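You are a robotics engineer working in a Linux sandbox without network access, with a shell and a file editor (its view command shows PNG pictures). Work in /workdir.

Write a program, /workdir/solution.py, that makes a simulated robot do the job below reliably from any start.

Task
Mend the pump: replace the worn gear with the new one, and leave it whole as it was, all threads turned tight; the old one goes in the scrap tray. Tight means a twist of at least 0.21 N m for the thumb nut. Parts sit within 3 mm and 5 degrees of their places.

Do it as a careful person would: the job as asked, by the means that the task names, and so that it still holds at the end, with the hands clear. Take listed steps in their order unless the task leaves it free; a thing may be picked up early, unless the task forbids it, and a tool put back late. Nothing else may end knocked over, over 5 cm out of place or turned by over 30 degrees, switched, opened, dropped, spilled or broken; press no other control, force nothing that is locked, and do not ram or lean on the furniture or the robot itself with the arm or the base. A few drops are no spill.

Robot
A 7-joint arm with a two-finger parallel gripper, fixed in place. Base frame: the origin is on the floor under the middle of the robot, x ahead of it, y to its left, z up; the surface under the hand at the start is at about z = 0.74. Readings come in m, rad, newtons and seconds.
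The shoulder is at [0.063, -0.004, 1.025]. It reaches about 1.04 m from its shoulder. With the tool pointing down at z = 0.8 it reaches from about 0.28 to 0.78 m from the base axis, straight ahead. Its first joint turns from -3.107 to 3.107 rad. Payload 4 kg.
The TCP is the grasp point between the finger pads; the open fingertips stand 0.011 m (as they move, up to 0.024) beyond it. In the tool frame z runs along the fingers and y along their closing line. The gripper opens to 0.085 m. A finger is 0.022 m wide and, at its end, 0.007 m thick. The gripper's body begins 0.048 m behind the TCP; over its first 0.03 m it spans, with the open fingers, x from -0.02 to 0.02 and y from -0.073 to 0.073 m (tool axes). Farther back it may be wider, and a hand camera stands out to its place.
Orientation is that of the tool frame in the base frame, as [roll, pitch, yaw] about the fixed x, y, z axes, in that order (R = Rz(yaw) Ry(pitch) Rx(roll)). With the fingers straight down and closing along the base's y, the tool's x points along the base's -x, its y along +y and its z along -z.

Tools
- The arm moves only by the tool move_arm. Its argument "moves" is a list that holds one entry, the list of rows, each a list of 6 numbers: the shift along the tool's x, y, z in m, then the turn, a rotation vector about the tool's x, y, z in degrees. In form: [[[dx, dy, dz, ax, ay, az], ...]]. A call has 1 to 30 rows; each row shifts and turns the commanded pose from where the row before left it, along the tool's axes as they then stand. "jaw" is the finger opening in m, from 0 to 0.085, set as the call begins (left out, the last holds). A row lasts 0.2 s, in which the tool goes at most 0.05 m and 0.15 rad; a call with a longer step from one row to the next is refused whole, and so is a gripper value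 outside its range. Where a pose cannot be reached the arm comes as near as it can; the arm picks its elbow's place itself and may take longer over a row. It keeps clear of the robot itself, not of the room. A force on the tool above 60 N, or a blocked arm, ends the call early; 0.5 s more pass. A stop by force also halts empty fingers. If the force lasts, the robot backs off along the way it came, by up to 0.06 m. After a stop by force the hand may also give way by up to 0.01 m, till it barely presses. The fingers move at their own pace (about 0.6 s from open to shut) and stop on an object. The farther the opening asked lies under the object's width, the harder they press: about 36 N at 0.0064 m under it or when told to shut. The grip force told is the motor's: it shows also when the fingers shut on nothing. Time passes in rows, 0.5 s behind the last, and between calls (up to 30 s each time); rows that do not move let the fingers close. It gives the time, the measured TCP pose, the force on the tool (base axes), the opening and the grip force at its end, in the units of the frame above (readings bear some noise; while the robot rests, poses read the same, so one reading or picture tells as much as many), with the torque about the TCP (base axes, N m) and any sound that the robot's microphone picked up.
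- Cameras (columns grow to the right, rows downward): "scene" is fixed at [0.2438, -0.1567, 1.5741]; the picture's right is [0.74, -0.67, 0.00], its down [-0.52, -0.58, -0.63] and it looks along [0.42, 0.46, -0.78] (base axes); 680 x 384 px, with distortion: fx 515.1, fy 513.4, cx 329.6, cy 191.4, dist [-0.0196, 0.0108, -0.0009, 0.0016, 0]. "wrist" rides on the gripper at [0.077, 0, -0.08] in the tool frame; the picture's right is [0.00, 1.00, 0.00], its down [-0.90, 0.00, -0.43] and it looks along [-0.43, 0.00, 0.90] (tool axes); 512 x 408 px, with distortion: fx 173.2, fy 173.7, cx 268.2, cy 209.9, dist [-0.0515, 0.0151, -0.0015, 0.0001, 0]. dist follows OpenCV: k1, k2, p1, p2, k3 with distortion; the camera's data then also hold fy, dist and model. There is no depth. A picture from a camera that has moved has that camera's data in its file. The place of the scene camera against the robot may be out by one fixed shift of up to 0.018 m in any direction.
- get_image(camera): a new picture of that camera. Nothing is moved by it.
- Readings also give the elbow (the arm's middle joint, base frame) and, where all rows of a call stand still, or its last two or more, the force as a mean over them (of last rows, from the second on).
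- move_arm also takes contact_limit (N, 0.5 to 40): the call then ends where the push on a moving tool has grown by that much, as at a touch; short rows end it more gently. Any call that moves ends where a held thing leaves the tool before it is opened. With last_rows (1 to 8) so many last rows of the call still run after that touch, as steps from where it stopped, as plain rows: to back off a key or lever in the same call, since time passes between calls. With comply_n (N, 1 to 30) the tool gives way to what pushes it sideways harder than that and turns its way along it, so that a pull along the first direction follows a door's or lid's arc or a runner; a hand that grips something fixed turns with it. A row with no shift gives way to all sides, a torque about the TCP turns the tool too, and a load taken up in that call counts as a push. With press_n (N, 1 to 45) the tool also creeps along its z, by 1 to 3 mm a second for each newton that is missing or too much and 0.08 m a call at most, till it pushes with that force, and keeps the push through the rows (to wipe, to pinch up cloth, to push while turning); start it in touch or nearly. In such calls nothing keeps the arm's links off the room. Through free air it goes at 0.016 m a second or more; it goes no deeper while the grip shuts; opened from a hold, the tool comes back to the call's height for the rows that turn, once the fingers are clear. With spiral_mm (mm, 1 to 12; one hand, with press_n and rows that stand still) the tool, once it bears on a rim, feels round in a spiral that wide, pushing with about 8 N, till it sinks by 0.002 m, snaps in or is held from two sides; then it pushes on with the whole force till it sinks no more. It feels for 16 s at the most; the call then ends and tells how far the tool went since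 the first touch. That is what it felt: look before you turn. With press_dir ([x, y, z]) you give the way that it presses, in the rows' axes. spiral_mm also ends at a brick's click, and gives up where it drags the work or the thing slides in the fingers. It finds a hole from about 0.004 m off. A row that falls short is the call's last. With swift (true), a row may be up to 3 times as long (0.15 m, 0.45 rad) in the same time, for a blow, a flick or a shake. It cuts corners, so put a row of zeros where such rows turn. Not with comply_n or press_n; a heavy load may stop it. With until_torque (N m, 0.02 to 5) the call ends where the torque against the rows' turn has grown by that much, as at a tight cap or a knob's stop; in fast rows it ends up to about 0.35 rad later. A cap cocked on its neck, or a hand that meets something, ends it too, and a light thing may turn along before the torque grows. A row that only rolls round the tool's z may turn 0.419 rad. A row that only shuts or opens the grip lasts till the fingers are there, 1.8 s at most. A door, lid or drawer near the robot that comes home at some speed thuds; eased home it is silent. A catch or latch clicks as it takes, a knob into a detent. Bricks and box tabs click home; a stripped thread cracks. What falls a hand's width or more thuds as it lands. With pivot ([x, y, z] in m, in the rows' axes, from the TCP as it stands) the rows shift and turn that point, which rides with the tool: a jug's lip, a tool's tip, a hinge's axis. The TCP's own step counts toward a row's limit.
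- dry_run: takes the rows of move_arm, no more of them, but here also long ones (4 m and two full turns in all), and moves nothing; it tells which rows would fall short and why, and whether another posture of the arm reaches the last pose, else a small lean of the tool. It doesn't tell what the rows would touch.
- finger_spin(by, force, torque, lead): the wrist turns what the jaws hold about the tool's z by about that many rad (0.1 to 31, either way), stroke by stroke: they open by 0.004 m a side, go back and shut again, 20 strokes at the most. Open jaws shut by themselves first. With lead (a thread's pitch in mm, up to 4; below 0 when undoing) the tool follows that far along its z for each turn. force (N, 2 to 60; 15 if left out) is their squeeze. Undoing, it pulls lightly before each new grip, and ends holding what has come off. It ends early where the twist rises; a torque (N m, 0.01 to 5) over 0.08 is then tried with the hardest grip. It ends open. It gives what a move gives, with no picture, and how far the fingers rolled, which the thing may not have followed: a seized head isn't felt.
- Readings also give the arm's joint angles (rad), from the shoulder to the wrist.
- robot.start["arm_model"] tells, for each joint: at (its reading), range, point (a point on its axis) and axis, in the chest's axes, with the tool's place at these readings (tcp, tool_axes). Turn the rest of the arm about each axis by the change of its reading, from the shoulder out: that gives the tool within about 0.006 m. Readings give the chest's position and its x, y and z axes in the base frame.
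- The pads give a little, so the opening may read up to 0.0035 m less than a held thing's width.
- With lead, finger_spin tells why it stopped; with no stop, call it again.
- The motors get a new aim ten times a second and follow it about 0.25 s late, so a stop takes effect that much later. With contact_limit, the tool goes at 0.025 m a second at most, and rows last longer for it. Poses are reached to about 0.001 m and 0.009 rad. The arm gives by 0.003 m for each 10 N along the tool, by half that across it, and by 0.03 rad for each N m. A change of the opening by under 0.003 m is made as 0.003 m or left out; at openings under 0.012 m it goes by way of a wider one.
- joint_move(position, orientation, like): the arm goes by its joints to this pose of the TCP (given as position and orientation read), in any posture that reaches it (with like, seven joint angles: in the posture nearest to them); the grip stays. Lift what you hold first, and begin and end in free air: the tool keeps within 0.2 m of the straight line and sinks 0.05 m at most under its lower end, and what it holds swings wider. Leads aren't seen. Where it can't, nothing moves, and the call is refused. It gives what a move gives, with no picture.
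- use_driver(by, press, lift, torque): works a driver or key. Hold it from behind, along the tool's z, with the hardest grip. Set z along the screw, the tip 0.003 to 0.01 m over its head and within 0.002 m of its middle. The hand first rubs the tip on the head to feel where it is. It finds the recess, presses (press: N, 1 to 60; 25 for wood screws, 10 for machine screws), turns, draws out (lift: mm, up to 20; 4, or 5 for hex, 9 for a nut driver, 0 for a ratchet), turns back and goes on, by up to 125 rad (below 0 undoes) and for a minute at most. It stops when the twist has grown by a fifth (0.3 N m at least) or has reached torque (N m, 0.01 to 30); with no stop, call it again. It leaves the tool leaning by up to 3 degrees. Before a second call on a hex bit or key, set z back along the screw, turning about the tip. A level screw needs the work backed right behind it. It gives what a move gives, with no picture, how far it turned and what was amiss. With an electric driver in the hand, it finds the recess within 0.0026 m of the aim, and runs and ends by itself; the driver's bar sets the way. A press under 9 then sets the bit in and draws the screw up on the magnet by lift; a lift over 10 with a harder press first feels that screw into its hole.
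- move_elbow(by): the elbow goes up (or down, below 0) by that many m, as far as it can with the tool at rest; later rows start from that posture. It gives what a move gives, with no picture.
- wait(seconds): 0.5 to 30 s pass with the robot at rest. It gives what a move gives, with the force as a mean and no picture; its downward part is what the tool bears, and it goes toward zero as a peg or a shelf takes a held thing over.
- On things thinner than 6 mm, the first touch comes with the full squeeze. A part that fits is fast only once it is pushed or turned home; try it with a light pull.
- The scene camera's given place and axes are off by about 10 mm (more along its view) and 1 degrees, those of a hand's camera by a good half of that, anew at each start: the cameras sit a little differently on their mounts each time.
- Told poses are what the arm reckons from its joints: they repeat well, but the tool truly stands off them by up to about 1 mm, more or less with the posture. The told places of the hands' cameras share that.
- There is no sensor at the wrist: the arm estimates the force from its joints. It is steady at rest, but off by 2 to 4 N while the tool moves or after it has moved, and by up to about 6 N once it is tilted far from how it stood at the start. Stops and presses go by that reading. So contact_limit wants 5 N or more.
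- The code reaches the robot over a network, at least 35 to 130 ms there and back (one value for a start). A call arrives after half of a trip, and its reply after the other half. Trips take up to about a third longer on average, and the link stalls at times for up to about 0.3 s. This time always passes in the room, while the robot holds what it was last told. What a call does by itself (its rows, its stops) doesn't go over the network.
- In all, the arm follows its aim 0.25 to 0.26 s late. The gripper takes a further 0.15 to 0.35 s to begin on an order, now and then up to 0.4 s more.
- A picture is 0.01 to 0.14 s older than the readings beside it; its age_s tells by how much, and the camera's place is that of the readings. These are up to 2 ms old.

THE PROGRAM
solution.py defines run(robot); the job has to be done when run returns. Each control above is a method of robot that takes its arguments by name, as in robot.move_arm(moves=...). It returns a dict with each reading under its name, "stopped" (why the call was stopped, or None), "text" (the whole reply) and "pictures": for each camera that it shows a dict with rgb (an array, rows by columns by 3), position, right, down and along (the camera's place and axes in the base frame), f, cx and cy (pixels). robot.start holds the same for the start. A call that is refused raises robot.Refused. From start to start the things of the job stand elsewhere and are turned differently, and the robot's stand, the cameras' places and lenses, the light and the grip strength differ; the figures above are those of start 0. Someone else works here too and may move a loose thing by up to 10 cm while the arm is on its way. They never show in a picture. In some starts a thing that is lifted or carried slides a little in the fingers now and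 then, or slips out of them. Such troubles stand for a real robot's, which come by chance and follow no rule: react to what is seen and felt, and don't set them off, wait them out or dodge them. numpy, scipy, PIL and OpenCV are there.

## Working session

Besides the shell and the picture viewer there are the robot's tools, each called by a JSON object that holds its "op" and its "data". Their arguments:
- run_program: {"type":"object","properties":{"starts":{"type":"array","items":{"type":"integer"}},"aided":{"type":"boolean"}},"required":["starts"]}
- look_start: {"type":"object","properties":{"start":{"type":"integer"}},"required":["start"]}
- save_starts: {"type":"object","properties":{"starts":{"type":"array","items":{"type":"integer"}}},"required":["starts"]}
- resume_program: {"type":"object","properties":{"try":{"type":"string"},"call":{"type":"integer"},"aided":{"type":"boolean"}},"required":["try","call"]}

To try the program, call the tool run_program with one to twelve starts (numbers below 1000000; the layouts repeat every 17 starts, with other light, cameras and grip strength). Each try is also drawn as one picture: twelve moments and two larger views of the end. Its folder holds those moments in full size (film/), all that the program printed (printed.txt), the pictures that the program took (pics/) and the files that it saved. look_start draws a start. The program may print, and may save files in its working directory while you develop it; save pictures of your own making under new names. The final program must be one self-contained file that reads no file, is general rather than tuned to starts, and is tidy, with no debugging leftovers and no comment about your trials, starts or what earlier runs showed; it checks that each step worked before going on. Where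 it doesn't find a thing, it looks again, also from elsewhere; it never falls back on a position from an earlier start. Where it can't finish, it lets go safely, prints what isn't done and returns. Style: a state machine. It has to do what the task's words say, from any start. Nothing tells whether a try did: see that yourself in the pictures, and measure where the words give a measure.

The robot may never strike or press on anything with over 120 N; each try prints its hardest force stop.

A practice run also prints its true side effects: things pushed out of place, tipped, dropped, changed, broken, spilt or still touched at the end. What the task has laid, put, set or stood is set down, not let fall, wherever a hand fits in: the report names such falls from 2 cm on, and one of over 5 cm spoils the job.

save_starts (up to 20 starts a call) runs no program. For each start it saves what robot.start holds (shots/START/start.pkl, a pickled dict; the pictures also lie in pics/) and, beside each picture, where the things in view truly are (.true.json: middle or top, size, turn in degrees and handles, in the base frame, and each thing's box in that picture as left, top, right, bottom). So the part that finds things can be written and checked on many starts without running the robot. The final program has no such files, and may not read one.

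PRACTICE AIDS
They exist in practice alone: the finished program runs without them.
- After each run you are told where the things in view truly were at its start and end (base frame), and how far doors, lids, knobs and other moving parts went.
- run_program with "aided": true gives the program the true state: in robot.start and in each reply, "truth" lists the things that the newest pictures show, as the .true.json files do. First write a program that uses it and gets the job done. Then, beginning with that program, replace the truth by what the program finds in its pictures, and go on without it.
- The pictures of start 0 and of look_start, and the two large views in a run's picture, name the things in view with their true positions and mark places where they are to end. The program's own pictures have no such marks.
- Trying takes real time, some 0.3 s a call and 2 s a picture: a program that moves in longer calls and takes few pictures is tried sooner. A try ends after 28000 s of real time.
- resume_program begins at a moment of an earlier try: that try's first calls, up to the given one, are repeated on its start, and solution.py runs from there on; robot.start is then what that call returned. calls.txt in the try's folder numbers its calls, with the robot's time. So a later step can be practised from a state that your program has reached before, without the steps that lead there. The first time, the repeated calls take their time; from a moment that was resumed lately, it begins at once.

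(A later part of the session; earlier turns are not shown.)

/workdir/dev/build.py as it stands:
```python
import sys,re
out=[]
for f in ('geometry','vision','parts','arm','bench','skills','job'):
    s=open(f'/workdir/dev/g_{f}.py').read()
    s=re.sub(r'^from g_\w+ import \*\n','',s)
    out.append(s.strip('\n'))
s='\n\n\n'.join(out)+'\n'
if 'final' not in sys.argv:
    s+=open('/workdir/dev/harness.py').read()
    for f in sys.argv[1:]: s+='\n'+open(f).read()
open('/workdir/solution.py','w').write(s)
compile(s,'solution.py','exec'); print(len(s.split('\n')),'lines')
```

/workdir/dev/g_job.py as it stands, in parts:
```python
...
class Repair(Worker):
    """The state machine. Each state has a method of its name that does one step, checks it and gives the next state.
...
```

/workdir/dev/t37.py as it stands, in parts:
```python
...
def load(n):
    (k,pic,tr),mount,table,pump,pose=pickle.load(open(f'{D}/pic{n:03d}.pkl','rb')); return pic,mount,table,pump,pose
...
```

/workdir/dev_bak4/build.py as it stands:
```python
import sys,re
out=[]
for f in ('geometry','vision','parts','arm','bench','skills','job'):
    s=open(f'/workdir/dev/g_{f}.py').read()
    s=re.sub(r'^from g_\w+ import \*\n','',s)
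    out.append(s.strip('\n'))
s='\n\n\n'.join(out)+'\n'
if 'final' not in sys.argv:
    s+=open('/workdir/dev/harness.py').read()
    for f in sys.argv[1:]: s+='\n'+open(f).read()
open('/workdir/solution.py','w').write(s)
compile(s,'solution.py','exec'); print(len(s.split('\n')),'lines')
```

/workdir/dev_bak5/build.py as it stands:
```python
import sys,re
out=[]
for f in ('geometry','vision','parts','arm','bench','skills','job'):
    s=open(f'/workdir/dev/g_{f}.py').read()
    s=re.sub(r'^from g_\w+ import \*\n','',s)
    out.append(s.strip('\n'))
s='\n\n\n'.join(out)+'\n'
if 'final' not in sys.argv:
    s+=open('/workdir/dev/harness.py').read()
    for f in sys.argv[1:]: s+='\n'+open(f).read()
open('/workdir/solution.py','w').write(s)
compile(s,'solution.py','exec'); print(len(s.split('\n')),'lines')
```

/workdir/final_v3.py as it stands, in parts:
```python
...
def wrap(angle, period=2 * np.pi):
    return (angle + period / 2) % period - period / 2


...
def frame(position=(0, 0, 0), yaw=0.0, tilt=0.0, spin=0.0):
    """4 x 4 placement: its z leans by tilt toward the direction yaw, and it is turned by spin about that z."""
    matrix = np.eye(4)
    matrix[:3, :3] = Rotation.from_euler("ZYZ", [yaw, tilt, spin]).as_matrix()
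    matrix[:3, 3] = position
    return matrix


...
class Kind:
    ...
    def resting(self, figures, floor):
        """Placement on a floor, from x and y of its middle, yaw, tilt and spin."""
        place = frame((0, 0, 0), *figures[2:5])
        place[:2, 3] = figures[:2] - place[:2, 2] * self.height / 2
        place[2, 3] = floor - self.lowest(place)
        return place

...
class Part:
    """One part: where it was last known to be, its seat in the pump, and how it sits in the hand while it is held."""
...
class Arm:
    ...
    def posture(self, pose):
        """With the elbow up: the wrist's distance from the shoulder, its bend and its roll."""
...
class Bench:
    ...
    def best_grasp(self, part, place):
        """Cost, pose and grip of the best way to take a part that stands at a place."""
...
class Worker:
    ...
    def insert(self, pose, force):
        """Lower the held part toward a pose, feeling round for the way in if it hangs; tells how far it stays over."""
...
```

View /workdir/view/a.png

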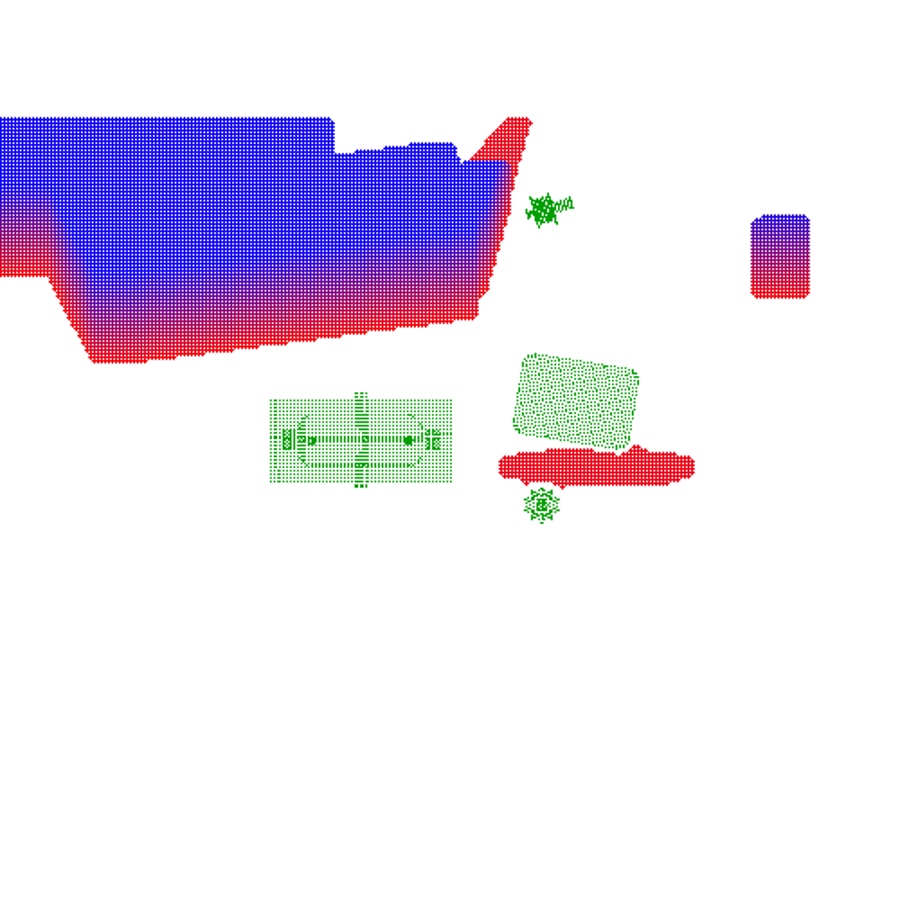

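```bash
cd /workdir/dev; cat > t39.py <<'E'
import sys,pickle,importlib.util,time
import numpy as np
sys.path.insert(0,'/workdir/dev')
import g_job as N
spec=importlib.util.spec_from_file_location('O','/workdir/final_v3.py'); O=importlib.util.module_from_spec(spec); spec.loader.exec_module(O)
st=pickle.load(open('/workdir/shots/9/start.pkl','rb'))
class R: start=st; Refused=RuntimeError
rng=np.random.default_rng(int(sys.argv[1]))
def setup(M):
    j=M.Repair(R); b=j.bench; b.pump=M.frame([0.61,0.3,0.74],-np.pi/2); b.others=np.array([[0,0,0.]]); b.parts=[]; return j
J={M:setup(M) for M in (O,N)}
a,b=J[O].arm,J[N].arm
for _ in range(200):
    p=np.r_[rng.uniform([0.3,-0.2,0.76],[0.8,0.5,1.0]),rng.uniform(-3,3),rng.uniform(-.6,.6,2)]
    x,y=a.posture(p),b.posture(p); assert np.allclose([x[0],x[1],x[2]],[y[0],abs(y[1]),y[2]])
t0=time.time()
while time.time()-t0<240:
    kind=rng.choice(['NEW_GEAR','NUT','COVER'],p=[.45,.45,.1]); r=rng.uniform(0.36,0.75); ang=rng.uniform(-0.3,0.9)
    rests=getattr(N,kind).rests; tilts=sorted({x[1] for x in rests}); tilt=rng.choice(tilts); yaw=rng.uniform(-np.pi,np.pi)
    xy=r*np.array([np.cos(ang),np.sin(ang)])
    if abs(xy[0]-0.61)<0.09 and abs(xy[1]-0.3)<0.17: continue
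    out=[]
    for M in (O,N):
        k=getattr(M,kind); place=k.resting(np.r_[xy,yaw,tilt,np.pi/2 if kind=='COVER' else 0],0.74); part=M.Part(k,place)
        c,pose,grip=J[M].bench.best_grasp(part,place); out.append(round(float(c),1))
    print(kind,round(r,2),round(tilt,2),round(N.wrap(yaw-ang),1),out,'DIFF' if abs(out[0]-out[1])>1.5 else '',flush=True)
E
export OMP_NUM_THREADS=1 OPENBLAS_NUM_THREADS=1; python3 t39.py 1 > /tmp/a1.txt & python3 t39.py 2 > /tmp/a2.txt; wait; cat /tmp/a1.txt /tmp/a2.txt | wc -l; grep -h "DIFF\|inf" /tmp/a1.txt /tmp/a2.txt | sort | head -80
```

```text
867
COVER 0.37 1.57 -2.2 [inf, inf] 
COVER 0.37 1.57 -2.8 [inf, inf] 
COVER 0.4 1.57 0.4 [inf, inf] 
COVER 0.43 1.57 1.8 [inf, inf] 
COVER 0.75 1.57 1.4 [inf, inf] 
NEW_GEAR 0.47 0.53 -2.4 [0.5, 2.5] DIFF
NEW_GEAR 0.58 1.57 -2.8 [4.1, 6.3] DIFF
NEW_GEAR 0.68 1.57 3.1 [4.1, 6.2] DIFF
NEW_GEAR 0.72 1.57 -3.1 [4.7, 6.3] DIFF
NUT 0.49 1.57 -2.3 [4.5, 6.5] DIFF
NUT 0.52 1.57 -2.5 [4.5, 6.7] DIFF
NUT 0.53 1.57 2.5 [4.9, 6.6] DIFF
NUT 0.6 1.57 -2.4 [4.5, 6.5] DIFF
NUT 0.6 1.57 3.1 [4.4, 6.7] DIFF
```

```bash
cd /workdir/dev; cat m_stress.py; echo -----; cat m_drop.py
```

```text
import random
_rng = None; _armed = None
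_travel0 = Worker.travel
def _travel(self, goal, opening=OPEN):
    global _armed
    arm, bench = self.arm, self.bench
    if arm.load is not None and arm.load is _armed:
        way = [arm.aim, *bench.route(goal, arm.load.grip.width)]
        pts = [(i, p) for i, (a, b) in enumerate(zip(way, way[1:])) for p in np.linspace(a, b, int(np.linalg.norm((b - a)[:2]) / 0.002) + 1)]
        def near(p):
            u, v, _ = apply(np.linalg.inv(bench.pump), p[:3]); return abs(u) < 0.1 and abs(v) < 0.055 and p[2] > bench.table + 0.1
        pts = [q for q in pts if near(q[1])]
        if pts:
            i, p = _rng.choice(pts); _armed = None
            arm.move(*way[1:i + 1], p)
            log('## FORCED DROP', arm.load.kind.name, apply(np.linalg.inv(bench.pump), p[:3]))
            arm.jaw(arm.load.grip.width + 0.012); arm.jaw(0)
    return _travel0(self, goal, opening)
Worker.travel = _travel
def drive(job, step, part=None):
    global _armed
    _armed = part
    for k in range(PATIENCE + 1):
        try:
            step(); log('## OK after', k); return
        except Setback as e:
            print(getattr(step, '__name__', ''), e); job.get_clear()
    log('## FAILED'); raise RuntimeError('gave up')
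def MODE(job):
    global _rng
    _rng = random.Random(int(job.robot.start['pictures']['scene']['rgb'].astype(int).sum()))
    drive(job, job.find_pump); drive(job, job.survey)
    for n in job.nuts: drive(job, job.remove_nuts, n)
    drive(job, job.remove_cover, job.cover)
    drive(job, job.find_worn_gear); drive(job, job.scrap_worn_gear, job.worn)
    def take_out(): job.put_aside(job.new, job.bench.on_pump(0.05, -0.12))
    drive(job, job.fit_new_gear, job.new); drive(job, take_out, job.new); drive(job, job.fit_new_gear, job.new)
    drive(job, job.fit_cover, job.cover); drive(job, job.remove_cover, job.cover); drive(job, job.fit_cover, job.cover)
-----
import random
_rng = None; _plan = None; _done = set(); _state = None
DROP_P = {'thumb nut': 0.5, 'cover': 0.7, 'worn gear': 0.7, 'new gear': 0.8}
_lift0 = Worker.lift
def _lift(self, part, hold, grip):
    global _plan
    key = (id(part), part.seated)
    _plan = None
    if key not in _done and not part.askew and hold[2, 2] < -0.99:
        _done.add(key)
        if _rng.random() < DROP_P[part.kind.name]:
            _plan = [0 if _rng.random() < (0.25 if part.seated else 0.08) else 1, _rng.uniform(0.1, 0.95)]
    return _lift0(self, part, hold, grip)
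Worker.lift = _lift
_get0 = Proxy.__getattr__
def _get(s, name):
    f = _get0(s, name)
    if name != 'move_arm': return f
    def g(**k):
        global _plan
        if _plan and JOB.arm.load and len(k['moves'][0]) >= 4:
            _plan[0] -= 1
            if _plan[0] < 0:
                rows = k['moves'][0]; n = max(1, min(len(rows) - 1, int(_plan[1] * len(rows)))); _plan = None
                log('## FORCED DROP', JOB.arm.load.kind.name, n, len(rows))
                f(**{**k, 'moves': [rows[:n]]})
                f(moves=[rows[n:n + 3]], jaw=JOB.arm.load.grip.width + 0.01)
                r = f(moves=[[[0] * 6]], jaw=0); r['stopped'] = 'dropped'
                return r
        return f(**k)
    return g
Proxy.__getattr__ = _get
def MODE(job):
    global _rng
    _rng = random.Random(int(job.robot.start['pictures']['scene']['rgb'].astype(int).sum()))
    job.run()
```

```bash
cd /workdir/dev; python3 build.py m_drop.py
```

```text
1556 lines
```

{"op": "run_program", "data": {"starts": [9,13,3,6,11,15,4,1], "aided": true}}

```text
start 9: the program ran to its end; ended at 1921 s after 1064 calls; force stops 0; side effects: mp nut is still touched; picture: runs/047_start9/film.png
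truly, at the start (base frame, m): new gear middle [0.703, 0.26, 0.765], turned 124.0 degrees; pump gasket middle [0.61, 0.3, 0.791], turned -90.0 degrees; pump cover middle [0.61, 0.3, 0.797], turned -90.0 degrees; thumb nut middle [0.61, 0.354, 0.817], turned -90.0 degrees; thumb nut middle [0.61, 0.246, 0.817], turned -90.0 degrees; scrap tray top [0.7, 0.06, 0.744], turned -90.0 degrees
truly, at the end (base frame, m): pump gasket middle [0.61, 0.3, 0.791], turned -90.0 degrees; pump cover middle [0.609, 0.301, 0.797], turned -90.0 degrees; thumb nut middle [0.61, 0.354, 0.818], turned 93.0 degrees; thumb nut middle [0.169, -0.038, 0.748], turned -140.0 degrees; scrap tray middle [0.7, 0.06, 0.752], turned -90.0 degrees
REMOVE_NUTS: the thumb nut slipped out of the fingers
REMOVE_NUTS: the thumb nut slipped out of the fingers
REMOVE_COVER: the cover slipped out of the fingers
SCRAP_WORN_GEAR: the worn gear slipped out of the fingers
FIT_NEW_GEAR: the new gear slipped out of the fingers
FIT_COVER: the cover slipped out of the fingers
FIT_NUTS: the thumb nut slipped out of the fingers
FIT_NUTS: the thumb nut slipped out of the fingers
FIT_NUTS: the fingers didn't get hold of the thumb nut
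FIT_NUTS: the thumb nut isn't to be seen
FIT_NUTS: the thumb nut isn't to be seen
FIT_NUTS: the thumb nut isn't to be seen
FIT_NUTS: the thumb nut isn't to be seen
FIT_NUTS: the thumb nut isn't to be seen
FIT_NUTS: the thumb nut isn't to be seen
Not done: FIT_NUTS, TIGHTEN_NUTS, CHECK

start 13: the program ran to its end; ended at 1343 s after 691 calls; force stops 0; side effects: none; picture: runs/047_start13/film.png
truly, at the start (base frame, m): new gear middle [0.539, 0.098, 0.764], turned 141.0 degrees; pump gasket middle [0.61, 0.3, 0.791], turned -90.0 degrees; pump cover middle [0.61, 0.3, 0.797], turned -90.0 degrees; thumb nut middle [0.61, 0.354, 0.817], turned -90.0 degrees; thumb nut middle [0.61, 0.246, 0.817], turned -90.0 degrees; scrap tray top [0.654, 0.06, 0.744], turned 81.0 degrees; scrap tray middle [0.654, 0.06, 0.752], turned 81.0 degrees
truly, at the end (base frame, m): pump gasket middle [0.61, 0.301, 0.791], turned -90.0 degrees; pump cover middle [0.609, 0.3, 0.797], turned -90.0 degrees; thumb nut middle [0.61, 0.354, 0.817], turned 2.0 degrees; thumb nut middle [0.61, 0.246, 0.817], turned 91.0 degrees; worn gear middle [0.654, 0.058, 0.768], turned -18.0 degrees; scrap tray top [0.654, 0.049, 0.744], turned 85.0 degrees; leaflet middle [0.816, 0.394, 0.873], turned -83.0 degrees; scrap tray middle [0.654, 0.049, 0.752], turned 85.0 degrees
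REMOVE_NUTS: the thumb nut slipped out of the fingers
REMOVE_COVER: the cover slipped out of the fingers
SCRAP_WORN_GEAR: the worn gear slipped out of the fingers
FIT_NEW_GEAR: the new gear slipped out of the fingers
FIT_COVER: the cover slipped out of the fingers
FIT_NUTS: the thumb nut slipped out of the fingers
FIT_NUTS: the thumb nut slipped out of the fingers
FIT_NUTS: the thumb nut slipped out of the fingers
The pump is mended and the worn gear lies in the scrap tray.

start 3: the program ran to its end; ended at 394 s after 213 calls; force stops 1, the hardest at 60 N; side effects: none; picture: runs/047_start3/film.png
truly, at the start (base frame, m): new gear middle [0.621, -0.039, 0.764], turned -160.0 degrees; pump gasket middle [0.61, 0.2, 0.791], turned -90.0 degrees; pump cover middle [0.61, 0.2, 0.797], turned -90.0 degrees; thumb nut middle [0.61, 0.254, 0.817], turned -90.0 degrees; thumb nut middle [0.61, 0.146, 0.817], turned -90.0 degrees; scrap tray top [0.7, -0.04, 0.744], turned -90.0 degrees; scrap tray middle [0.7, -0.04, 0.752], turned -90.0 degrees
truly, at the end (base frame, m): new gear middle [0.621, -0.039, 0.764], turned -160.0 degrees; pump gasket middle [0.61, 0.2, 0.791], turned -90.0 degrees; pump cover middle [0.61, 0.2, 0.797], turned -90.0 degrees; thumb nut middle [0.778, 0.248, 0.75], turned -151.0 degrees; thumb nut middle [0.61, 0.146, 0.817], turned -90.0 degrees; scrap tray top [0.7, -0.04, 0.744], turned -90.0 degrees; leaflet middle [0.885, 0.304, 0.873], turned -86.0 degrees; scrap tray middle [0.7, -0.04, 0.752], turned -90.0 degrees; kitchen roll middle [0.92, 0.74, 0.855], turned -90.0 degrees
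REMOVE_NUTS: the thumb nut slipped out of the fingers
REMOVE_NUTS: the thumb nut slipped out of the fingers
REMOVE_NUTS: the fingers didn't get hold of the thumb nut
REMOVE_NUTS: the hand doesn't fit in at the thumb nut
REMOVE_NUTS: the hand doesn't fit in at the thumb nut
REMOVE_NUTS: the hand doesn't fit in at the thumb nut
REMOVE_NUTS: the hand doesn't fit in at the thumb nut
REMOVE_NUTS: the hand doesn't fit in at the thumb nut
REMOVE_NUTS: the hand doesn't fit in at the thumb nut
Not done: REMOVE_NUTS, REMOVE_COVER, FIND_WORN_GEAR, SCRAP_WORN_GEAR, FIT_NEW_GEAR, FIT_COVER, FIT_NUTS, TIGHTEN_NUTS, CHECK

start 6: the program ran to its end; ended at 1252 s after 630 calls; force stops 0; side effects: none; picture: runs/047_start6/film.png
truly, at the start (base frame, m): new gear middle [0.579, 0.245, 0.765], turned -39.0 degrees; pump gasket middle [0.66, 0.25, 0.791], turned -90.0 degrees; pump cover middle [0.66, 0.25, 0.797], turned -90.0 degrees; thumb nut middle [0.66, 0.304, 0.817], turned -90.0 degrees; thumb nut middle [0.66, 0.196, 0.817], turned -90.0 degrees; scrap tray top [0.724, 0.06, 0.744], turned 176.0 degrees; scrap tray middle [0.724, 0.06, 0.752], turned 176.0 degrees
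truly, at the end (base frame, m): pump gasket middle [0.66, 0.25, 0.791], turned -90.0 degrees; pump cover middle [0.66, 0.25, 0.797], turned -90.0 degrees; thumb nut middle [0.66, 0.304, 0.817], turned 68.0 degrees; thumb nut middle [0.66, 0.196, 0.817], turned 159.0 degrees; worn gear middle [0.724, 0.059, 0.769], turned -72.0 degrees; scrap tray top [0.724, 0.06, 0.744], turned 176.0 degrees; scrap tray middle [0.724, 0.06, 0.752], turned 176.0 degrees; leaflet middle [0.892, 0.363, 0.873], turned -101.0 degrees
REMOVE_NUTS: the thumb nut slipped out of the fingers
REMOVE_COVER: the cover slipped out of the fingers
REMOVE_COVER: the hand doesn't fit in at the cover
FIT_NEW_GEAR: the new gear slipped out of the fingers
FIT_NEW_GEAR: the new gear slipped out of the fingers
FIT_COVER: the cover slipped out of the fingers
FIT_COVER: the hand doesn't fit in at the cover
FIT_NUTS: the thumb nut slipped out of the fingers
The pump is mended and the worn gear lies in the scrap tray.

start 11: the program ran to its end; ended at 1187 s after 563 calls; force stops 0; side effects: none; picture: runs/047_start11/film.png
truly, at the start (base frame, m): new gear middle [0.603, 0.218, 0.765], turned 126.0 degrees; pump gasket middle [0.61, 0.35, 0.791], turned -90.0 degrees; pump cover middle [0.61, 0.35, 0.797], turned -90.0 degrees; thumb nut middle [0.61, 0.404, 0.817], turned -90.0 degrees; thumb nut middle [0.61, 0.296, 0.817], turned -90.0 degrees; scrap tray top [0.484, 0.166, 0.744], turned 96.0 degrees
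truly, at the end (base frame, m): pump gasket middle [0.61, 0.35, 0.791], turned -90.0 degrees; pump cover middle [0.609, 0.351, 0.797], turned -90.0 degrees; thumb nut middle [0.61, 0.404, 0.817], turned 93.0 degrees; thumb nut middle [0.61, 0.296, 0.817], turned -39.0 degrees; worn gear middle [0.483, 0.167, 0.769], turned -73.0 degrees; scrap tray top [0.484, 0.166, 0.744], turned 96.0 degrees; scrap tray middle [0.484, 0.166, 0.752], turned 96.0 degrees; leaflet middle [0.819, 0.414, 0.873], turned -84.0 degrees
REMOVE_NUTS: the thumb nut slipped out of the fingers
REMOVE_NUTS: the thumb nut slipped out of the fingers
SCRAP_WORN_GEAR: the worn gear slipped out of the fingers
FIT_NEW_GEAR: the new gear slipped out of the fingers
FIT_COVER: the cover slipped out of the fingers
FIT_NUTS: the thumb nut slipped out of the fingers
The pump is mended and the worn gear lies in the scrap tray.

start 15: the program ran to its end; ended at 1245 s after 633 calls; force stops 0; side effects: none; picture: runs/047_start15/film.png
truly, at the start (base frame, m): new gear middle [0.538, 0.189, 0.765], turned -22.0 degrees; pump gasket middle [0.61, 0.2, 0.791], turned -90.0 degrees; pump cover middle [0.61, 0.2, 0.797], turned -90.0 degrees; thumb nut middle [0.61, 0.254, 0.817], turned -90.0 degrees; thumb nut middle [0.61, 0.146, 0.817], turned -90.0 degrees; scrap tray top [0.681, 0.039, 0.744], turned 67.0 degrees
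truly, at the end (base frame, m): pump gasket middle [0.61, 0.2, 0.791], turned -90.0 degrees; pump cover middle [0.61, 0.2, 0.797], turned -90.0 degrees; thumb nut middle [0.61, 0.254, 0.817], turned -7.0 degrees; thumb nut middle [0.61, 0.146, 0.817], turned -45.0 degrees; worn gear middle [0.679, 0.038, 0.768], turned -134.0 degrees; scrap tray top [0.684, 0.038, 0.744], turned 67.0 degrees; scrap tray middle [0.684, 0.038, 0.752], turned 67.0 degrees; leaflet middle [0.877, 0.227, 0.873], turned -95.0 degrees
REMOVE_NUTS: the thumb nut slipped out of the fingers
REMOVE_COVER: the cover slipped out of the fingers
SCRAP_WORN_GEAR: the worn gear slipped out of the fingers
FIT_COVER: the cover has shifted in the fingers
While getting clear: the cover slipped out of the fingers
FIT_NUTS: the thumb nut slipped out of the fingers
FIT_NUTS: the thumb nut slipped out of the fingers
FIT_NUTS: the thumb nut slipped out of the fingers
The pump is mended and the worn gear lies in the scrap tray.

start 4: the program ran to its end; ended at 1235 s after 583 calls; force stops 0; side effects: none; picture: runs/047_start4/film.png
truly, at the start (base frame, m): new gear middle [0.735, 0.334, 0.765], turned -143.0 degrees; pump gasket middle [0.66, 0.3, 0.791], turned -90.0 degrees; pump cover middle [0.66, 0.3, 0.797], turned -90.0 degrees; thumb nut middle [0.66, 0.354, 0.817], turned -90.0 degrees; thumb nut middle [0.66, 0.246, 0.817], turned -90.0 degrees; scrap tray top [0.717, 0.09, 0.744], turned -83.0 degrees; scrap tray middle [0.717, 0.09, 0.752], turned -83.0 degrees
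truly, at the end (base frame, m): pump gasket middle [0.66, 0.3, 0.791], turned -90.0 degrees; pump cover middle [0.66, 0.3, 0.797], turned -90.0 degrees; thumb nut middle [0.66, 0.354, 0.817], turned -118.0 degrees; thumb nut middle [0.66, 0.246, 0.817], turned -155.0 degrees; worn gear middle [0.718, 0.077, 0.768], turned -10.0 degrees; scrap tray top [0.716, 0.079, 0.744], turned -84.0 degrees; scrap tray middle [0.716, 0.079, 0.752], turned -84.0 degrees
REMOVE_COVER: the cover slipped out of the fingers
SCRAP_WORN_GEAR: the worn gear slipped out of the fingers
SCRAP_WORN_GEAR: the fingers didn't get hold of the worn gear
SCRAP_WORN_GEAR: the fingers didn't get hold of the worn gear
FIT_NEW_GEAR: the new gear slipped out of the fingers
FIT_COVER: the cover slipped out of the fingers
The pump is mended and the worn gear lies in the scrap tray.

start 1: the program ran to its end; ended at 1033 s after 496 calls; force stops 0; side effects: none; picture: runs/047_start1/film.png
truly, at the start (base frame, m): new gear middle [0.48, -0.002, 0.765], turned 180.0 degrees; pump gasket middle [0.61, 0.2, 0.791], turned -90.0 degrees; pump cover middle [0.61, 0.2, 0.797], turned -90.0 degrees; thumb nut middle [0.61, 0.254, 0.817], turned -90.0 degrees; thumb nut middle [0.61, 0.146, 0.817], turned -90.0 degrees; scrap tray top [0.7, -0.04, 0.744], turned -90.0 degrees; scrap tray middle [0.7, -0.04, 0.752], turned -90.0 degrees
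truly, at the end (base frame, m): pump gasket middle [0.61, 0.2, 0.791], turned -90.0 degrees; pump cover middle [0.61, 0.2, 0.797], turned -90.0 degrees; thumb nut middle [0.61, 0.254, 0.817], turned -106.0 degrees; thumb nut middle [0.61, 0.146, 0.817], turned -167.0 degrees; worn gear middle [0.702, -0.048, 0.768], turned 87.0 degrees; scrap tray top [0.7, -0.046, 0.744], turned -89.0 degrees; leaflet middle [0.779, 0.353, 0.873], turned -84.0 degrees; scrap tray middle [0.7, -0.046, 0.752], turned -89.0 degrees
REMOVE_COVER: the cover slipped out of the fingers
SCRAP_WORN_GEAR: the worn gear slipped out of the fingers
FIT_NEW_GEAR: the new gear slipped out of the fingers
FIT_COVER: the cover slipped out of the fingers
FIT_COVER: the cover slipped out of the fingers
The pump is mended and the worn gear lies in the scrap tray.
```

```bash
cd /workdir; f=runs/047_start3/log.txt; grep -n "FORCED\|SETBACK\|T thumb\|< identify\|> nudge\|60 N\|force above\|blocked" $f | cut -c1-230 | sed -n 1,60p
```

```text
6:        T thumb nut [0.61, 0.254, 0.817] y-90.0 t0 
7:        T thumb nut [0.61, 0.146, 0.817] y-90.0 t0 
42:< identify 0.73807284116745 [ 0.7003 -0.0403  0.7518] t0 askew False
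44:< identify 0.6559212803840637 [ 0.6208 -0.0391  0.7633] t30 askew False
105:## FORCED DROP thumb nut 2 5
109:!! SETBACK the thumb nut slipped out of the fingers
116:        T thumb nut [0.766, 0.255, 0.75] y178.0 t180
122:< identify 0.7765066052973271 [0.7635 0.254  0.7488] t0 askew True
130:< identify 0.8562711253762245 [0.7665 0.2548 0.7488] t180 askew True
139:< identify 0.8739108517765999 [0.766  0.2549 0.7488] t180 askew True
144:< identify 0.8822396546602249 [0.766  0.2549 0.7488] t180 askew True
148:  [109] move7 {'contact_limit': 15} t=224.4 p=[0.7551 0.2596 0.7791] o=[3.136, -0.885, -0.524] q7=-2.02 q3=0.1 F=[-2.1, 0.6, -0.6] Mz=-0.05 w=0.0 stopped in row 3: the force on the tool passed its limit at 60 N (the readings a
149:!! SETBACK the thumb nut slipped out of the fingers
156:        T thumb nut [0.774, 0.243, 0.75] y-139.0 t180
163:< identify 0.8255032673478127 [0.7746 0.2432 0.7488] t180 askew True
172:< identify 0.8263179436326027 [0.7746 0.2431 0.7488] t180 askew True
176:< identify 0.8265772834420204 [0.7746 0.2431 0.7488] t180 askew True
179:!! SETBACK the fingers didn't get hold of the thumb nut
186:        T thumb nut [0.778, 0.248, 0.75] y-151.0 t180
192:< identify 0.8318075910210609 [0.7794 0.2483 0.7488] t180 askew True
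202:< identify 0.768703192770481 [0.7791 0.2482 0.7477] t177 askew True
203:> nudge thumb nut (real 367)
204:!! SETBACK the hand doesn't fit in at the thumb nut
217:< identify 0.7819311237335205 [0.7792 0.2483 0.7422] t2 askew True
227:< identify 0.6448378911614419 [0.779  0.2483 0.7479] t178 askew True
228:> nudge thumb nut (real 392)
229:!! SETBACK the hand doesn't fit in at the thumb nut
242:< identify 0.5268749395012855 [0.779  0.2483 0.7477] t178 askew True
251:< identify 0.7664824116230011 [0.7805 0.2483 0.7488] t0 askew True
252:> nudge thumb nut (real 413)
253:!! SETBACK the hand doesn't fit in at the thumb nut
266:< identify 0.6644973269104958 [0.7803 0.2485 0.7488] t0 askew True
276:< identify 0.7858430063724517 [0.7793 0.2484 0.7419] t1 askew True
277:> nudge thumb nut (real 435)
278:!! SETBACK the hand doesn't fit in at the thumb nut
291:< identify 0.529395560324192 [0.779  0.2482 0.7477] t178 askew True
301:< identify 0.6651612034440041 [0.7803 0.2483 0.7488] t0 askew True
302:> nudge thumb nut (real 459)
303:!! SETBACK the hand doesn't fit in at the thumb nut
316:< identify 0.6649610775709152 [0.7777 0.2493 0.7455] t52 askew True
326:< identify 0.5263851681351661 [0.7791 0.2483 0.7476] t178 askew True
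327:> nudge thumb nut (real 481)
328:!! SETBACK the hand doesn't fit in at the thumb nut
```

```bash
cd /workdir; f=runs/047_start9/log.txt; n=$(grep -n "didn't get hold" $f | head -1 | cut -d: -f1); sed -n "$((n-75)),$((n+25))p" $f | cut -c1-220
```

```text
< identify 0.9332065644860268 [0.4709 0.1679 0.7487] t0 askew False
  [611] move5 {'jaw': 0.044} t=1133.6 p=[0.4715 0.168  0.8116] o=[3.14, 0.003, -1.049] q7=-0.66 q3=1.0 F=[1.2, 0.1, -1.1] Mz=0.01 w=0.0435 
  [612] image
  search thumb nut 4 0.79 [0.4708 0.1677 0.7487] t0 y5.9 | 0.75 [0.4703 0.1687 0.7521] t52 y-57.5 | 0.74 [0.4716 0.1692 0.752 ] t53 y-98.5
< identify 0.9227762284874916 [0.4708 0.1677 0.7487] t0 askew False
  [613] move1  t=1135.2 p=[0.4711 0.1682 0.8115] o=[-3.142, 0.002, -1.049] q7=-0.66 q3=1.0 F=[2.0, 0.9, -1.8] Mz=-0.02 w=0.0435 
  [614] move9 {'contact_limit': 8} t=1137.6 p=[0.4706 0.1682 0.7662] o=[-3.138, -0.002, -1.044] q7=-0.59 q3=0.9 F=[0.4, 1.7, 0.0] Mz=-0.05 w=0.0435 
  [615] move1 {'jaw': 0} t=1139.3 p=[0.4707 0.1682 0.7663] o=[-3.136, -0.002, -1.044] q7=-0.59 q3=0.9 F=[0.2, 1.9, 0.0] Mz=-0.07 w=0.0276 
> lift thumb nut (real 1335)
  [616] move7 {'contact_limit': 15} t=1142.1 p=[0.4712 0.1671 0.7957] o=[-3.138, -0.002, -1.044] q7=-0.63 q3=1.0 F=[0.3, -1.4, -1.7] Mz=0.02 w=0.0276 
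< lift [0.0004 0.     0.0271] tilt 179.9 yaw -65.8 Grip(width=0.0275, opening=0.044, low=0.0035, high=0.0165, cost=0)
## FORCED DROP thumb nut 22 30
  [617] move22  t=1147.1 p=[0.5666 0.2222 0.8745] o=[3.135, 0.0, 1.693] q7=1.48 q3=0.4 F=[0.9, 1.1, -1.9] Mz=-0.05 w=0.0276 
  [618] move3 {'jaw': 0.0375} t=1148.3 p=[0.5812 0.2298 0.8747] o=[3.135, 0.0, 2.107] q7=1.82 q3=0.2 F=[1.3, 0.0, -1.5] Mz=-0.01 w=0.038 
  [619] move1 {'jaw': 0} t=1149.6 p=[0.5811 0.23   0.8747] o=[3.135, 0.0, 2.105] q7=1.82 q3=0.2 F=[1.1, 0.1, -1.5] Mz=-0.03 w=0.0 
!! SETBACK the thumb nut slipped out of the fingers
> get_clear (real 1349)
  [620] move1 {'jaw': 0.012} t=1150.8 p=[0.5811 0.23   0.8747] o=[3.135, 0.0, 2.105] q7=1.82 q3=0.2 F=[1.1, 0.1, -1.5] Mz=-0.04 w=0.012 
  [621] move1 {'contact_limit': 15} t=1151.6 p=[0.5809 0.23   0.879 ] o=[3.135, 0.0, 2.105] q7=1.82 q3=0.2 F=[1.0, 0.4, -3.0] Mz=-0.06 w=0.012 
> fit_nuts (real 1352)
  [622] move4 {'jaw': 0.085} t=1153.3 p=[0.5233 0.1919 0.8995] o=[3.142, 0.002, 2.103] q7=1.85 q3=0.3 F=[-0.3, 0.3, -2.3] Mz=-0.06 w=0.0851 
  [623] image 
        T thumb nut [0.169, -0.043, 0.749] y-143.0 t67
  [624] move6 {'jaw': 0.085} t=1155.7 p=[0.6443 0.1223 0.8985] o=[-3.14, 0.002, 2.103] q7=2.02 q3=0.3 F=[-0.7, -0.3, -1.5] Mz=-0.05 w=0.0851 
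  [625] image 
        T thumb nut [0.169, -0.043, 0.748] y-141.0 t66
  [626] move6 {'jaw': 0.085} t=1158.1 p=[0.6434 0.2612 0.899 ] o=[-3.14, 0.004, 2.103] q7=1.79 q3=0.3 F=[0.5, -0.3, -1.1] Mz=-0.05 w=0.0851 
  [627] image
  search thumb nut 3 0.00 [0.677  0.4064 0.7521] t52 y-72.0 | 0.00 [0.679  0.4044 0.7521] t52 y72.0 | 0.00 [0.681  0.4044 0.7521] t52 y180.0
  search thumb nut 3 0.53 [0.7815 0.2225 0.8361] t27 y-1.9 | 0.52 [0.783  0.2204 0.8321] t88 y-145.0 | 0.52 [0.7778 0.2195 0.827 ] t88 y-26.1
< identify 0 [0.581  0.2304 0.8571] t0 askew True
> touch (real 1370)
  [628] move3 {'jaw': 0.001} t=1164.2 p=[0.6096 0.2465 0.896 ] o=[-3.142, -0.005, 2.105] q7=1.81 q3=0.2 F=[3.4, 0.0, -1.8] Mz=-0.07 w=0.0 
  [629] move12 {'contact_limit': 6} t=1167.3 p=[0.6098 0.2466 0.8458] o=[-3.138, -0.007, 2.105] q7=1.81 q3=0.2 F=[-0.5, 1.7, 0.2] Mz=0.03 w=0.0 stopped in row 12: the force on the tool changed by as much as was asked; th
  [630] move2  t=1168.3 p=[0.6094 0.2472 0.8955] o=[3.14, 0.001, 2.105] q7=1.79 q3=0.2 F=[1.7, 0.2, -2.8] Mz=-0.03 w=0.0 
< touch -4.8 mm
  [631] move4 {'jaw': 0.085} t=1170.8 p=[0.5523 0.2624 0.8983] o=[3.14, 0.003, 2.105] q7=1.73 q3=0.2 F=[0.3, 1.9, -2.3] Mz=-0.03 w=0.0851 
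  [632] image
  [633] move6 {'jaw': 0.085} t=1173.2 p=[0.6722 0.1912 0.8998] o=[3.14, 0.001, 2.105] q7=1.89 q3=0.2 F=[1.4, 0.4, -2.6] Mz=-0.08 w=0.0851 
  [634] image
  [635] move6 {'jaw': 0.085} t=1175.6 p=[0.6737 0.3318 0.8989] o=[3.14, 0.001, 2.1] q7=1.65 q3=0.2 F=[0.5, -0.3, -1.7] Mz=-0.06 w=0.0851 
  [636] image
  search thumb nut 3 0.15 [0.5489 0.3038 0.7526] t90 y176.6 | 0.12 [0.5495 0.3006 0.7521] t52 y105.8 | 0.12 [0.5489 0.3035 0.7527] t90 y156.6
  search thumb nut 3 0.45 [0.5944 0.2238 0.8047] t78 y-176.1 | 0.44 [0.5933 0.2203 0.8042] t69 y173.4 | 0.43 [0.7472 0.4383 0.8394] t53 y106.5
< identify 0.37568562507629394 [0.5944 0.2238 0.8047] t78 askew True
  [637] move7 {'jaw': 0.085} t=1181.3 p=[0.5372 0.1849 0.9207] o=[3.138, 0.001, 2.1] q7=1.86 q3=0.3 F=[0.0, -0.8, -2.3] Mz=-0.1 w=0.0851 
  [638] image
  [639] move6 {'jaw': 0.085} t=1183.6 p=[0.6567 0.1153 0.9197] o=[-3.14, 0.002, 2.101] q7=2.01 q3=0.2 F=[3.1, -0.7, -0.7] Mz=-0.05 w=0.0851 
  [640] image 
        T thumb nut [0.169, -0.042, 0.748] y-141.0 t66
  [641] move6 {'jaw': 0.085} t=1185.8 p=[0.6571 0.2553 0.92  ] o=[-3.14, 0.002, 2.101] q7=1.78 q3=0.2 F=[1.1, 1.0, -1.9] Mz=0.0 w=0.0851 
  [642] image
  search thumb nut 3 
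  search thumb nut 3 0.42 [0.5666 0.2816 0.7854] t99 y162.1 | 0.35 [0.5663 0.2799 0.7864] t96 y-175.1 | 0.32 [0.5668 0.283  0.7917] t80 y117.0
< identify 0.347801171541214 [0.5666 0.2816 0.7854] t99 askew True
> start_thread thumb nut (real 1415)
> pick thumb nut (real 1415)
  [643] move6 {'jaw': 0.085} t=1188.7 p=[0.5088 0.2425 0.8997] o=[3.142, 0.002, 2.101] q7=1.74 q3=0.2 F=[0.7, -0.7, -3.1] Mz=-0.16 w=0.0851 
  [644] image
  [645] move6 {'jaw': 0.085} t=1191.1 p=[0.6305 0.1728 0.8989] o=[-3.138, -0.004, 2.1] q7=1.93 q3=0.2 F=[0.9, 1.1, -2.0] Mz=0.0 w=0.0851 
  [646] image
  [647] move6 {'jaw': 0.085} t=1193.3 p=[0.6286 0.313  0.8991] o=[3.14, -0.002, 2.099] q7=1.69 q3=0.2 F=[1.8, 0.0, -0.6] Mz=-0.01 w=0.0851 
  [648] image
  search thumb nut 3 
  search thumb nut 3 0.59 [0.769  0.2782 0.8267] t149 y174.2 | 0.54 [0.7643 0.2767 0.8305] t147 y176.7 | 0.52 [0.7615 0.2259 0.8411] t164 y-179.5
< identify 0.376892763255164 [0.5691 0.3162 0.7793] t94 askew True
  [649] move15 {'jaw': 0.044} t=1201.8 p=[0.5441 0.3442 0.8317] o=[-2.6, 0.239, -2.906] q7=2.29 q3=0.3 F=[-0.4, 0.0, -2.1] Mz=0.07 w=0.0441 
  [650] image
  search thumb nut 4 
  search thumb nut 4 0.34 [0.577  0.3163 0.7704] t88 y-125.7 | 0.32 [0.5781 0.3162 0.7689] t75 y179.5 | 0.29 [0.5656 0.3177 0.7743] t76 y4.2
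< identify 0.3182126808166504 [0.5693 0.3143 0.7776] t95 askew True
  [651] move4 {'jaw': 0.044} t=1204.3 p=[0.5366 0.3407 0.8277] o=[-2.583, 0.372, -2.873] q7=2.12 q3=0.3 F=[1.1, -0.2, -1.5] Mz=-0.11 w=0.0441 
  [652] move1  t=1205.2 p=[0.5358 0.3409 0.8269] o=[-2.581, 0.37, -2.873] q7=2.12 q3=0.3 F=[0.1, -0.6, -1.3] Mz=0.01 w=0.0441 
  [653] move9 {'contact_limit': 8} t=1207.6 p=[0.556  0.3218 0.7915] o=[-2.576, 0.363, -2.871] q7=2.13 q3=0.3 F=[0.6, 0.5, -1.8] Mz=-0.03 w=0.0441 
  [654] move1 {'jaw': 0} t=1209.0 p=[0.5561 0.3164 0.7952] o=[-2.562, 0.36, -2.874] q7=2.13 q3=0.3 F=[-3.8, -6.5, 5.9] Mz=0.0 w=0.0148 
!! SETBACK the fingers didn't get hold of the thumb nut
> get_clear (real 1452)
  [655] move1 {'jaw': 0.0268} t=1211.1 p=[0.5549 0.3171 0.797 ] o=[-2.566, 0.359, -2.873] q7=2.13 q3=0.3 F=[-0.5, -0.6, -2.7] Mz=0.06 w=0.0268 
  [656] move18 {'contact_limit': 15} t=1215.4 p=[0.5566 0.3223 0.8782] o=[-2.573, 0.366, -2.866] q7=2.21 q3=0.3 F=[0.4, -0.4, -2.2] Mz=0.04 w=0.0268 
> fit_nuts (real 1457)
  [657] move11 {'jaw': 0.085} t=1219.1 p=[0.5321 0.2991 0.8989] o=[-3.135, -0.002, 2.785] q7=2.28 q3=0.1 F=[0.5, -1.1, -2.6] Mz=-0.13 w=0.0851 
  [658] image
  [659] move6 {'jaw': 0.085} t=1221.5 p=[0.6518 0.229  0.8992] o=[-3.141, 0.0, 2.777] q7=2.46 q3=0.1 F=[-0.1, 0.0, -2.1] Mz=-0.1 w=0.0851 
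  [660] image
  [661] move6 {'jaw': 0.085} t=1223.8 p=[0.6512 0.3676 0.8988] o=[-3.141, 0.0, 2.777] q7=2.25 q3=0.1 F=[2.0, -2.0, -2.3] Mz=-0.03 w=0.0851 
  [662] image
  search thumb nut 3 
  search thumb nut 3 0.41 [0.5708 0.315  0.7762] t91 y-109.8 | 0.40 [0.7307 0.408  0.8407] t52 y-36.3 | 0.39 [0.7311 0.4092 0.8432] t51 y-69.7
< identify 0 [0.5693 0.3143 0.7776] t95 askew True
  [663] move5 {'jaw': 0.085} t=1230.2 p=[0.5722 0.2837 0.899 ] o=[3.14, 0.001, 2.777] q7=2.33 q3=0.1 F=[0.1, -0.9, -3.5] Mz=-0.16 w=0.0851 
  [664] image
  [665] move6 {'jaw': 0.085} t=1232.6 p=[0.6919 0.2155 0.8988] o=[-3.141, 0.0, 2.777] q7=2.48 q3=0.1 F=[0.6, -0.5, -1.1] Mz=-0.03 w=0.0851 
  [666] image
  [667] move6 {'jaw': 0.085} t=1234.8 p=[0.6777 0.3357 0.8994] o=[3.124, 0.003, 2.26] q7=1.80 q3=0.2 F=[1.3, 1.0, -2.6] Mz=0.03 w=0.0851 
  [668] image
  search thumb nut 3 0.18 [0.5506 0.304  0.7527] t90 y-20.2 | 0.15 [0.5536 0.3021 0.7527] t90 y-163.3 | 0.14 [0.5604 0.3053 0.7527] t90 y-157.9
  search thumb nut 3 0.39 [0.7411 0.4284 0.8414] t93 y-93.6 | 0.38 [0.5666 0.3176 0.7936] t63 y-173.1 | 0.38 [0.5928 0.1492 0.7993] t175 y-179.5
< identify 0.310976140499115 [0.5666 0.3176 0.7936] t63 askew True
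> start_thread thumb nut (real 1492)
> pick thumb nut (real 1492)
  [669] move6 {'jaw': 0.085} t=1240.3 p=[0.5149 0.2828 0.8987] o=[3.138, 0.002, 2.259] q7=1.82 q3=0.2 F=[0.9, 0.6, -1.8] Mz=-0.12 w=0.0851 
```

```bash
cd /workdir; f=runs/047_start3/log.txt; sed -n 130,182p $f | cut -c1-420; ls runs/047_start3/film | head -20
```

```text
< identify 0.8562711253762245 [0.7665 0.2548 0.7488] t180 askew True
> pick thumb nut (real 280)
  [98] move6 {'jaw': 0.085} t=205.2 p=[0.6563 0.2212 0.8993] o=[-3.138, -0.002, 0.839] q7=0.19 q3=-0.7 F=[0.1, 0.4, 0.3] Mz=-0.07 w=0.0853 
  [99] image
  [100] move6 {'jaw': 0.085} t=208.2 p=[0.776  0.153  0.8989] o=[3.077, -0.085, 0.843] q7=0.50 q3=-0.7 F=[0.1, -0.1, 1.0] Mz=-0.01 w=0.0853 
  [101] image
  [102] move6 {'jaw': 0.085} t=210.5 p=[0.7761 0.2909 0.8994] o=[3.035, -0.216, 0.849] q7=0.31 q3=-0.7 F=[0.0, -0.3, 1.1] Mz=0.0 w=0.0853 
  [103] image
  search thumb nut 3 0.81 [0.766  0.2549 0.7488] t180 y-178.6 | 0.68 [0.7641 0.2556 0.7521] t52 y-20.0 | 0.68 [0.7649 0.2562 0.7521] t52 y-45.0
< identify 0.8739108517765999 [0.766  0.2549 0.7488] t180 askew True
  [104] move19 {'jaw': 0.044} t=216.6 p=[0.7255 0.2792 0.8021] o=[-3.138, -0.871, -0.529] q7=-2.03 q3=0.1 F=[-1.4, 0.1, -1.2] Mz=0.03 w=0.044 
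  [105] move1  t=217.4 p=[0.7244 0.2783 0.8019] o=[-3.138, -0.871, -0.527] q7=-2.03 q3=0.1 F=[-1.0, -0.2, -1.2] Mz=0.07 w=0.044 
  [106] image
  search thumb nut 4 0.81 [0.766  0.2549 0.7488] t180 y-178.0 | 0.69 [0.764  0.2554 0.7522] t52 y-6.3 | 0.68 [0.7648 0.2561 0.7521] t52 y-69.8
< identify 0.8822396546602249 [0.766  0.2549 0.7488] t180 askew True
  [107] move10 {'contact_limit': 8} t=220.9 p=[0.7549 0.2612 0.7729] o=[3.14, -0.878, -0.524] q7=-2.02 q3=0.1 F=[-2.5, 1.6, -1.1] Mz=0.01 w=0.044 
  [108] move1 {'jaw': 0} t=223.3 p=[0.7548 0.2613 0.7735] o=[3.14, -0.878, -0.522] q7=-2.02 q3=0.1 F=[-3.0, 2.5, 1.2] Mz=-0.04 w=0.0268 
> lift thumb nut (real 306)
  [109] move7 {'contact_limit': 15} t=224.4 p=[0.7551 0.2596 0.7791] o=[3.136, -0.885, -0.524] q7=-2.02 q3=0.1 F=[-2.1, 0.6, -0.6] Mz=-0.05 w=0.0 stopped in row 3: the force on the tool passed its limit at 60 N (the readings are from af
!! SETBACK the thumb nut slipped out of the fingers
> get_clear (real 308)
  [110] move1 {'jaw': 0.012} t=225.6 p=[0.7552 0.2597 0.7792] o=[3.138, -0.885, -0.524] q7=-2.02 q3=0.1 F=[-2.0, 0.5, -0.6] Mz=-0.04 w=0.012 
  [111] move21 {'contact_limit': 15} t=230.4 p=[0.7559 0.2602 0.8796] o=[3.138, -0.883, -0.524] q7=-1.84 q3=0.0 F=[-1.4, 1.7, -1.7] Mz=-0.2 w=0.012 
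> remove_nuts (real 312)
  [112] move9 {'jaw': 0.085} t=234.1 p=[0.648  0.2752 0.9   ] o=[-3.14, 0.002, -0.522] q7=-1.15 q3=-0.5 F=[-0.3, -0.3, 0.7] Mz=0.07 w=0.0853 
  [113] image 
        T thumb nut [0.774, 0.243, 0.75] y-139.0 t180
  [114] move6 {'jaw': 0.085} t=237.0 p=[0.7678 0.2078 0.9013] o=[-3.049, -0.091, -0.527] q7=-0.90 q3=-0.5 F=[-0.5, -0.8, 0.4] Mz=0.0 w=0.0853 
  [115] image
  [116] move6 {'jaw': 0.085} t=239.3 p=[0.7677 0.3447 0.8989] o=[-2.908, -0.152, -0.544] q7=-1.06 q3=-0.4 F=[-0.2, -0.8, 0.0] Mz=-0.03 w=0.0853 
  [117] image 
        T kitchen roll [0.92, 0.74, 0.855] y-90.0 t0
  search thumb nut 3 0.73 [0.7746 0.2432 0.7488] t180 y-179.8 | 0.66 [0.7751 0.2432 0.7488] t0 y0.5 | 0.64 [0.7765 0.2431 0.7522] t52 y173.1
< identify 0.8255032673478127 [0.7746 0.2432 0.7488] t180 askew True
> pick thumb nut (real 326)
  [118] move6 {'jaw': 0.085} t=241.9 p=[0.6557 0.2655 0.8991] o=[-3.14, -0.002, -0.529] q7=-1.13 q3=-0.5 F=[-1.1, 0.0, 0.8] Mz=0.02 w=0.0853 
  [119] image
  [120] move6 {'jaw': 0.085} t=244.1 p=[0.7755 0.1968 0.8992] o=[-3.04, -0.096, -0.529] q7=-0.88 q3=-0.4 F=[-0.5, -0.1, 1.3] Mz=-0.04 w=0.0853 
  [121] image
  [122] move6 {'jaw': 0.085} t=246.2 p=[0.7759 0.3359 0.899 ] o=[-2.904, -0.166, -0.544] q7=-1.06 q3=-0.5 F=[-0.3, 0.1, -0.1] Mz=0.14 w=0.0853 
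  [123] image
  search thumb nut 3 0.73 [0.7746 0.2431 0.7488] t180 y-177.1 | 0.65 [0.7758 0.2432 0.7488] t0 y3.5 | 0.62 [0.7766 0.2431 0.7522] t52 y179.9
< identify 0.8263179436326027 [0.7746 0.2431 0.7488] t180 askew True
  [124] move9 {'jaw': 0.035} t=250.0 p=[0.731  0.2689 0.802 ] o=[-3.142, -0.871, -0.524] q7=-2.00 q3=0.1 F=[-1.0, 0.7, -0.9] Mz=-0.08 w=0.0352 
  [125] image
  search thumb nut 4 0.73 [0.7746 0.2431 0.7488] t180 y-177.2 | 0.65 [0.7758 0.2431 0.7488] t0 y2.3 | 0.62 [0.7766 0.243  0.7522] t52 y-179.9
< identify 0.8265772834420204 [0.7746 0.2431 0.7488] t180 askew True
  [126] move10 {'contact_limit': 8} t=253.8 p=[0.7609 0.2516 0.7726] o=[-3.142, -0.871, -0.524] q7=-1.99 q3=0.1 F=[-1.8, 1.4, -1.2] Mz=0.0 w=0.0352 
  [127] move1 {'jaw': 0} t=255.0 p=[0.7611 0.2532 0.7763] o=[-3.133, -0.874, -0.529] q7=-1.99 q3=0.1 F=[-3.5, 1.9, 3.9] Mz=-0.08 w=0.0208 
!! SETBACK the fingers didn't get hold of the thumb nut
> get_clear (real 342)
  [128] move1 {'jaw': 0.032799999999999996} t=256.6 p=[0.7609 0.2529 0.7762] o=[-3.133, -0.874, -0.529] q7=-1.99 q3=0.1 F=[-2.2, 1.3, -0.6] Mz=-0.12 w=0.0324 
  [129] move22 {'contact_limit': 15} t=261.6 p=[0.761  0.2512 0.8788] o=[-3.133, -0.874, -0.531] q7=-1.81 q3=0.1 F=[-1.4, 0.7, -1.9] Mz=-0.15 w=0.0324 
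00_0s.png
01_13s.png
02_39s.png
03_72s.png
04_95s.png
05_127s.png
06_152s.png
07_194s.png
08_230s.png
09_278s.png
10_349s.png
11_394s.png
```

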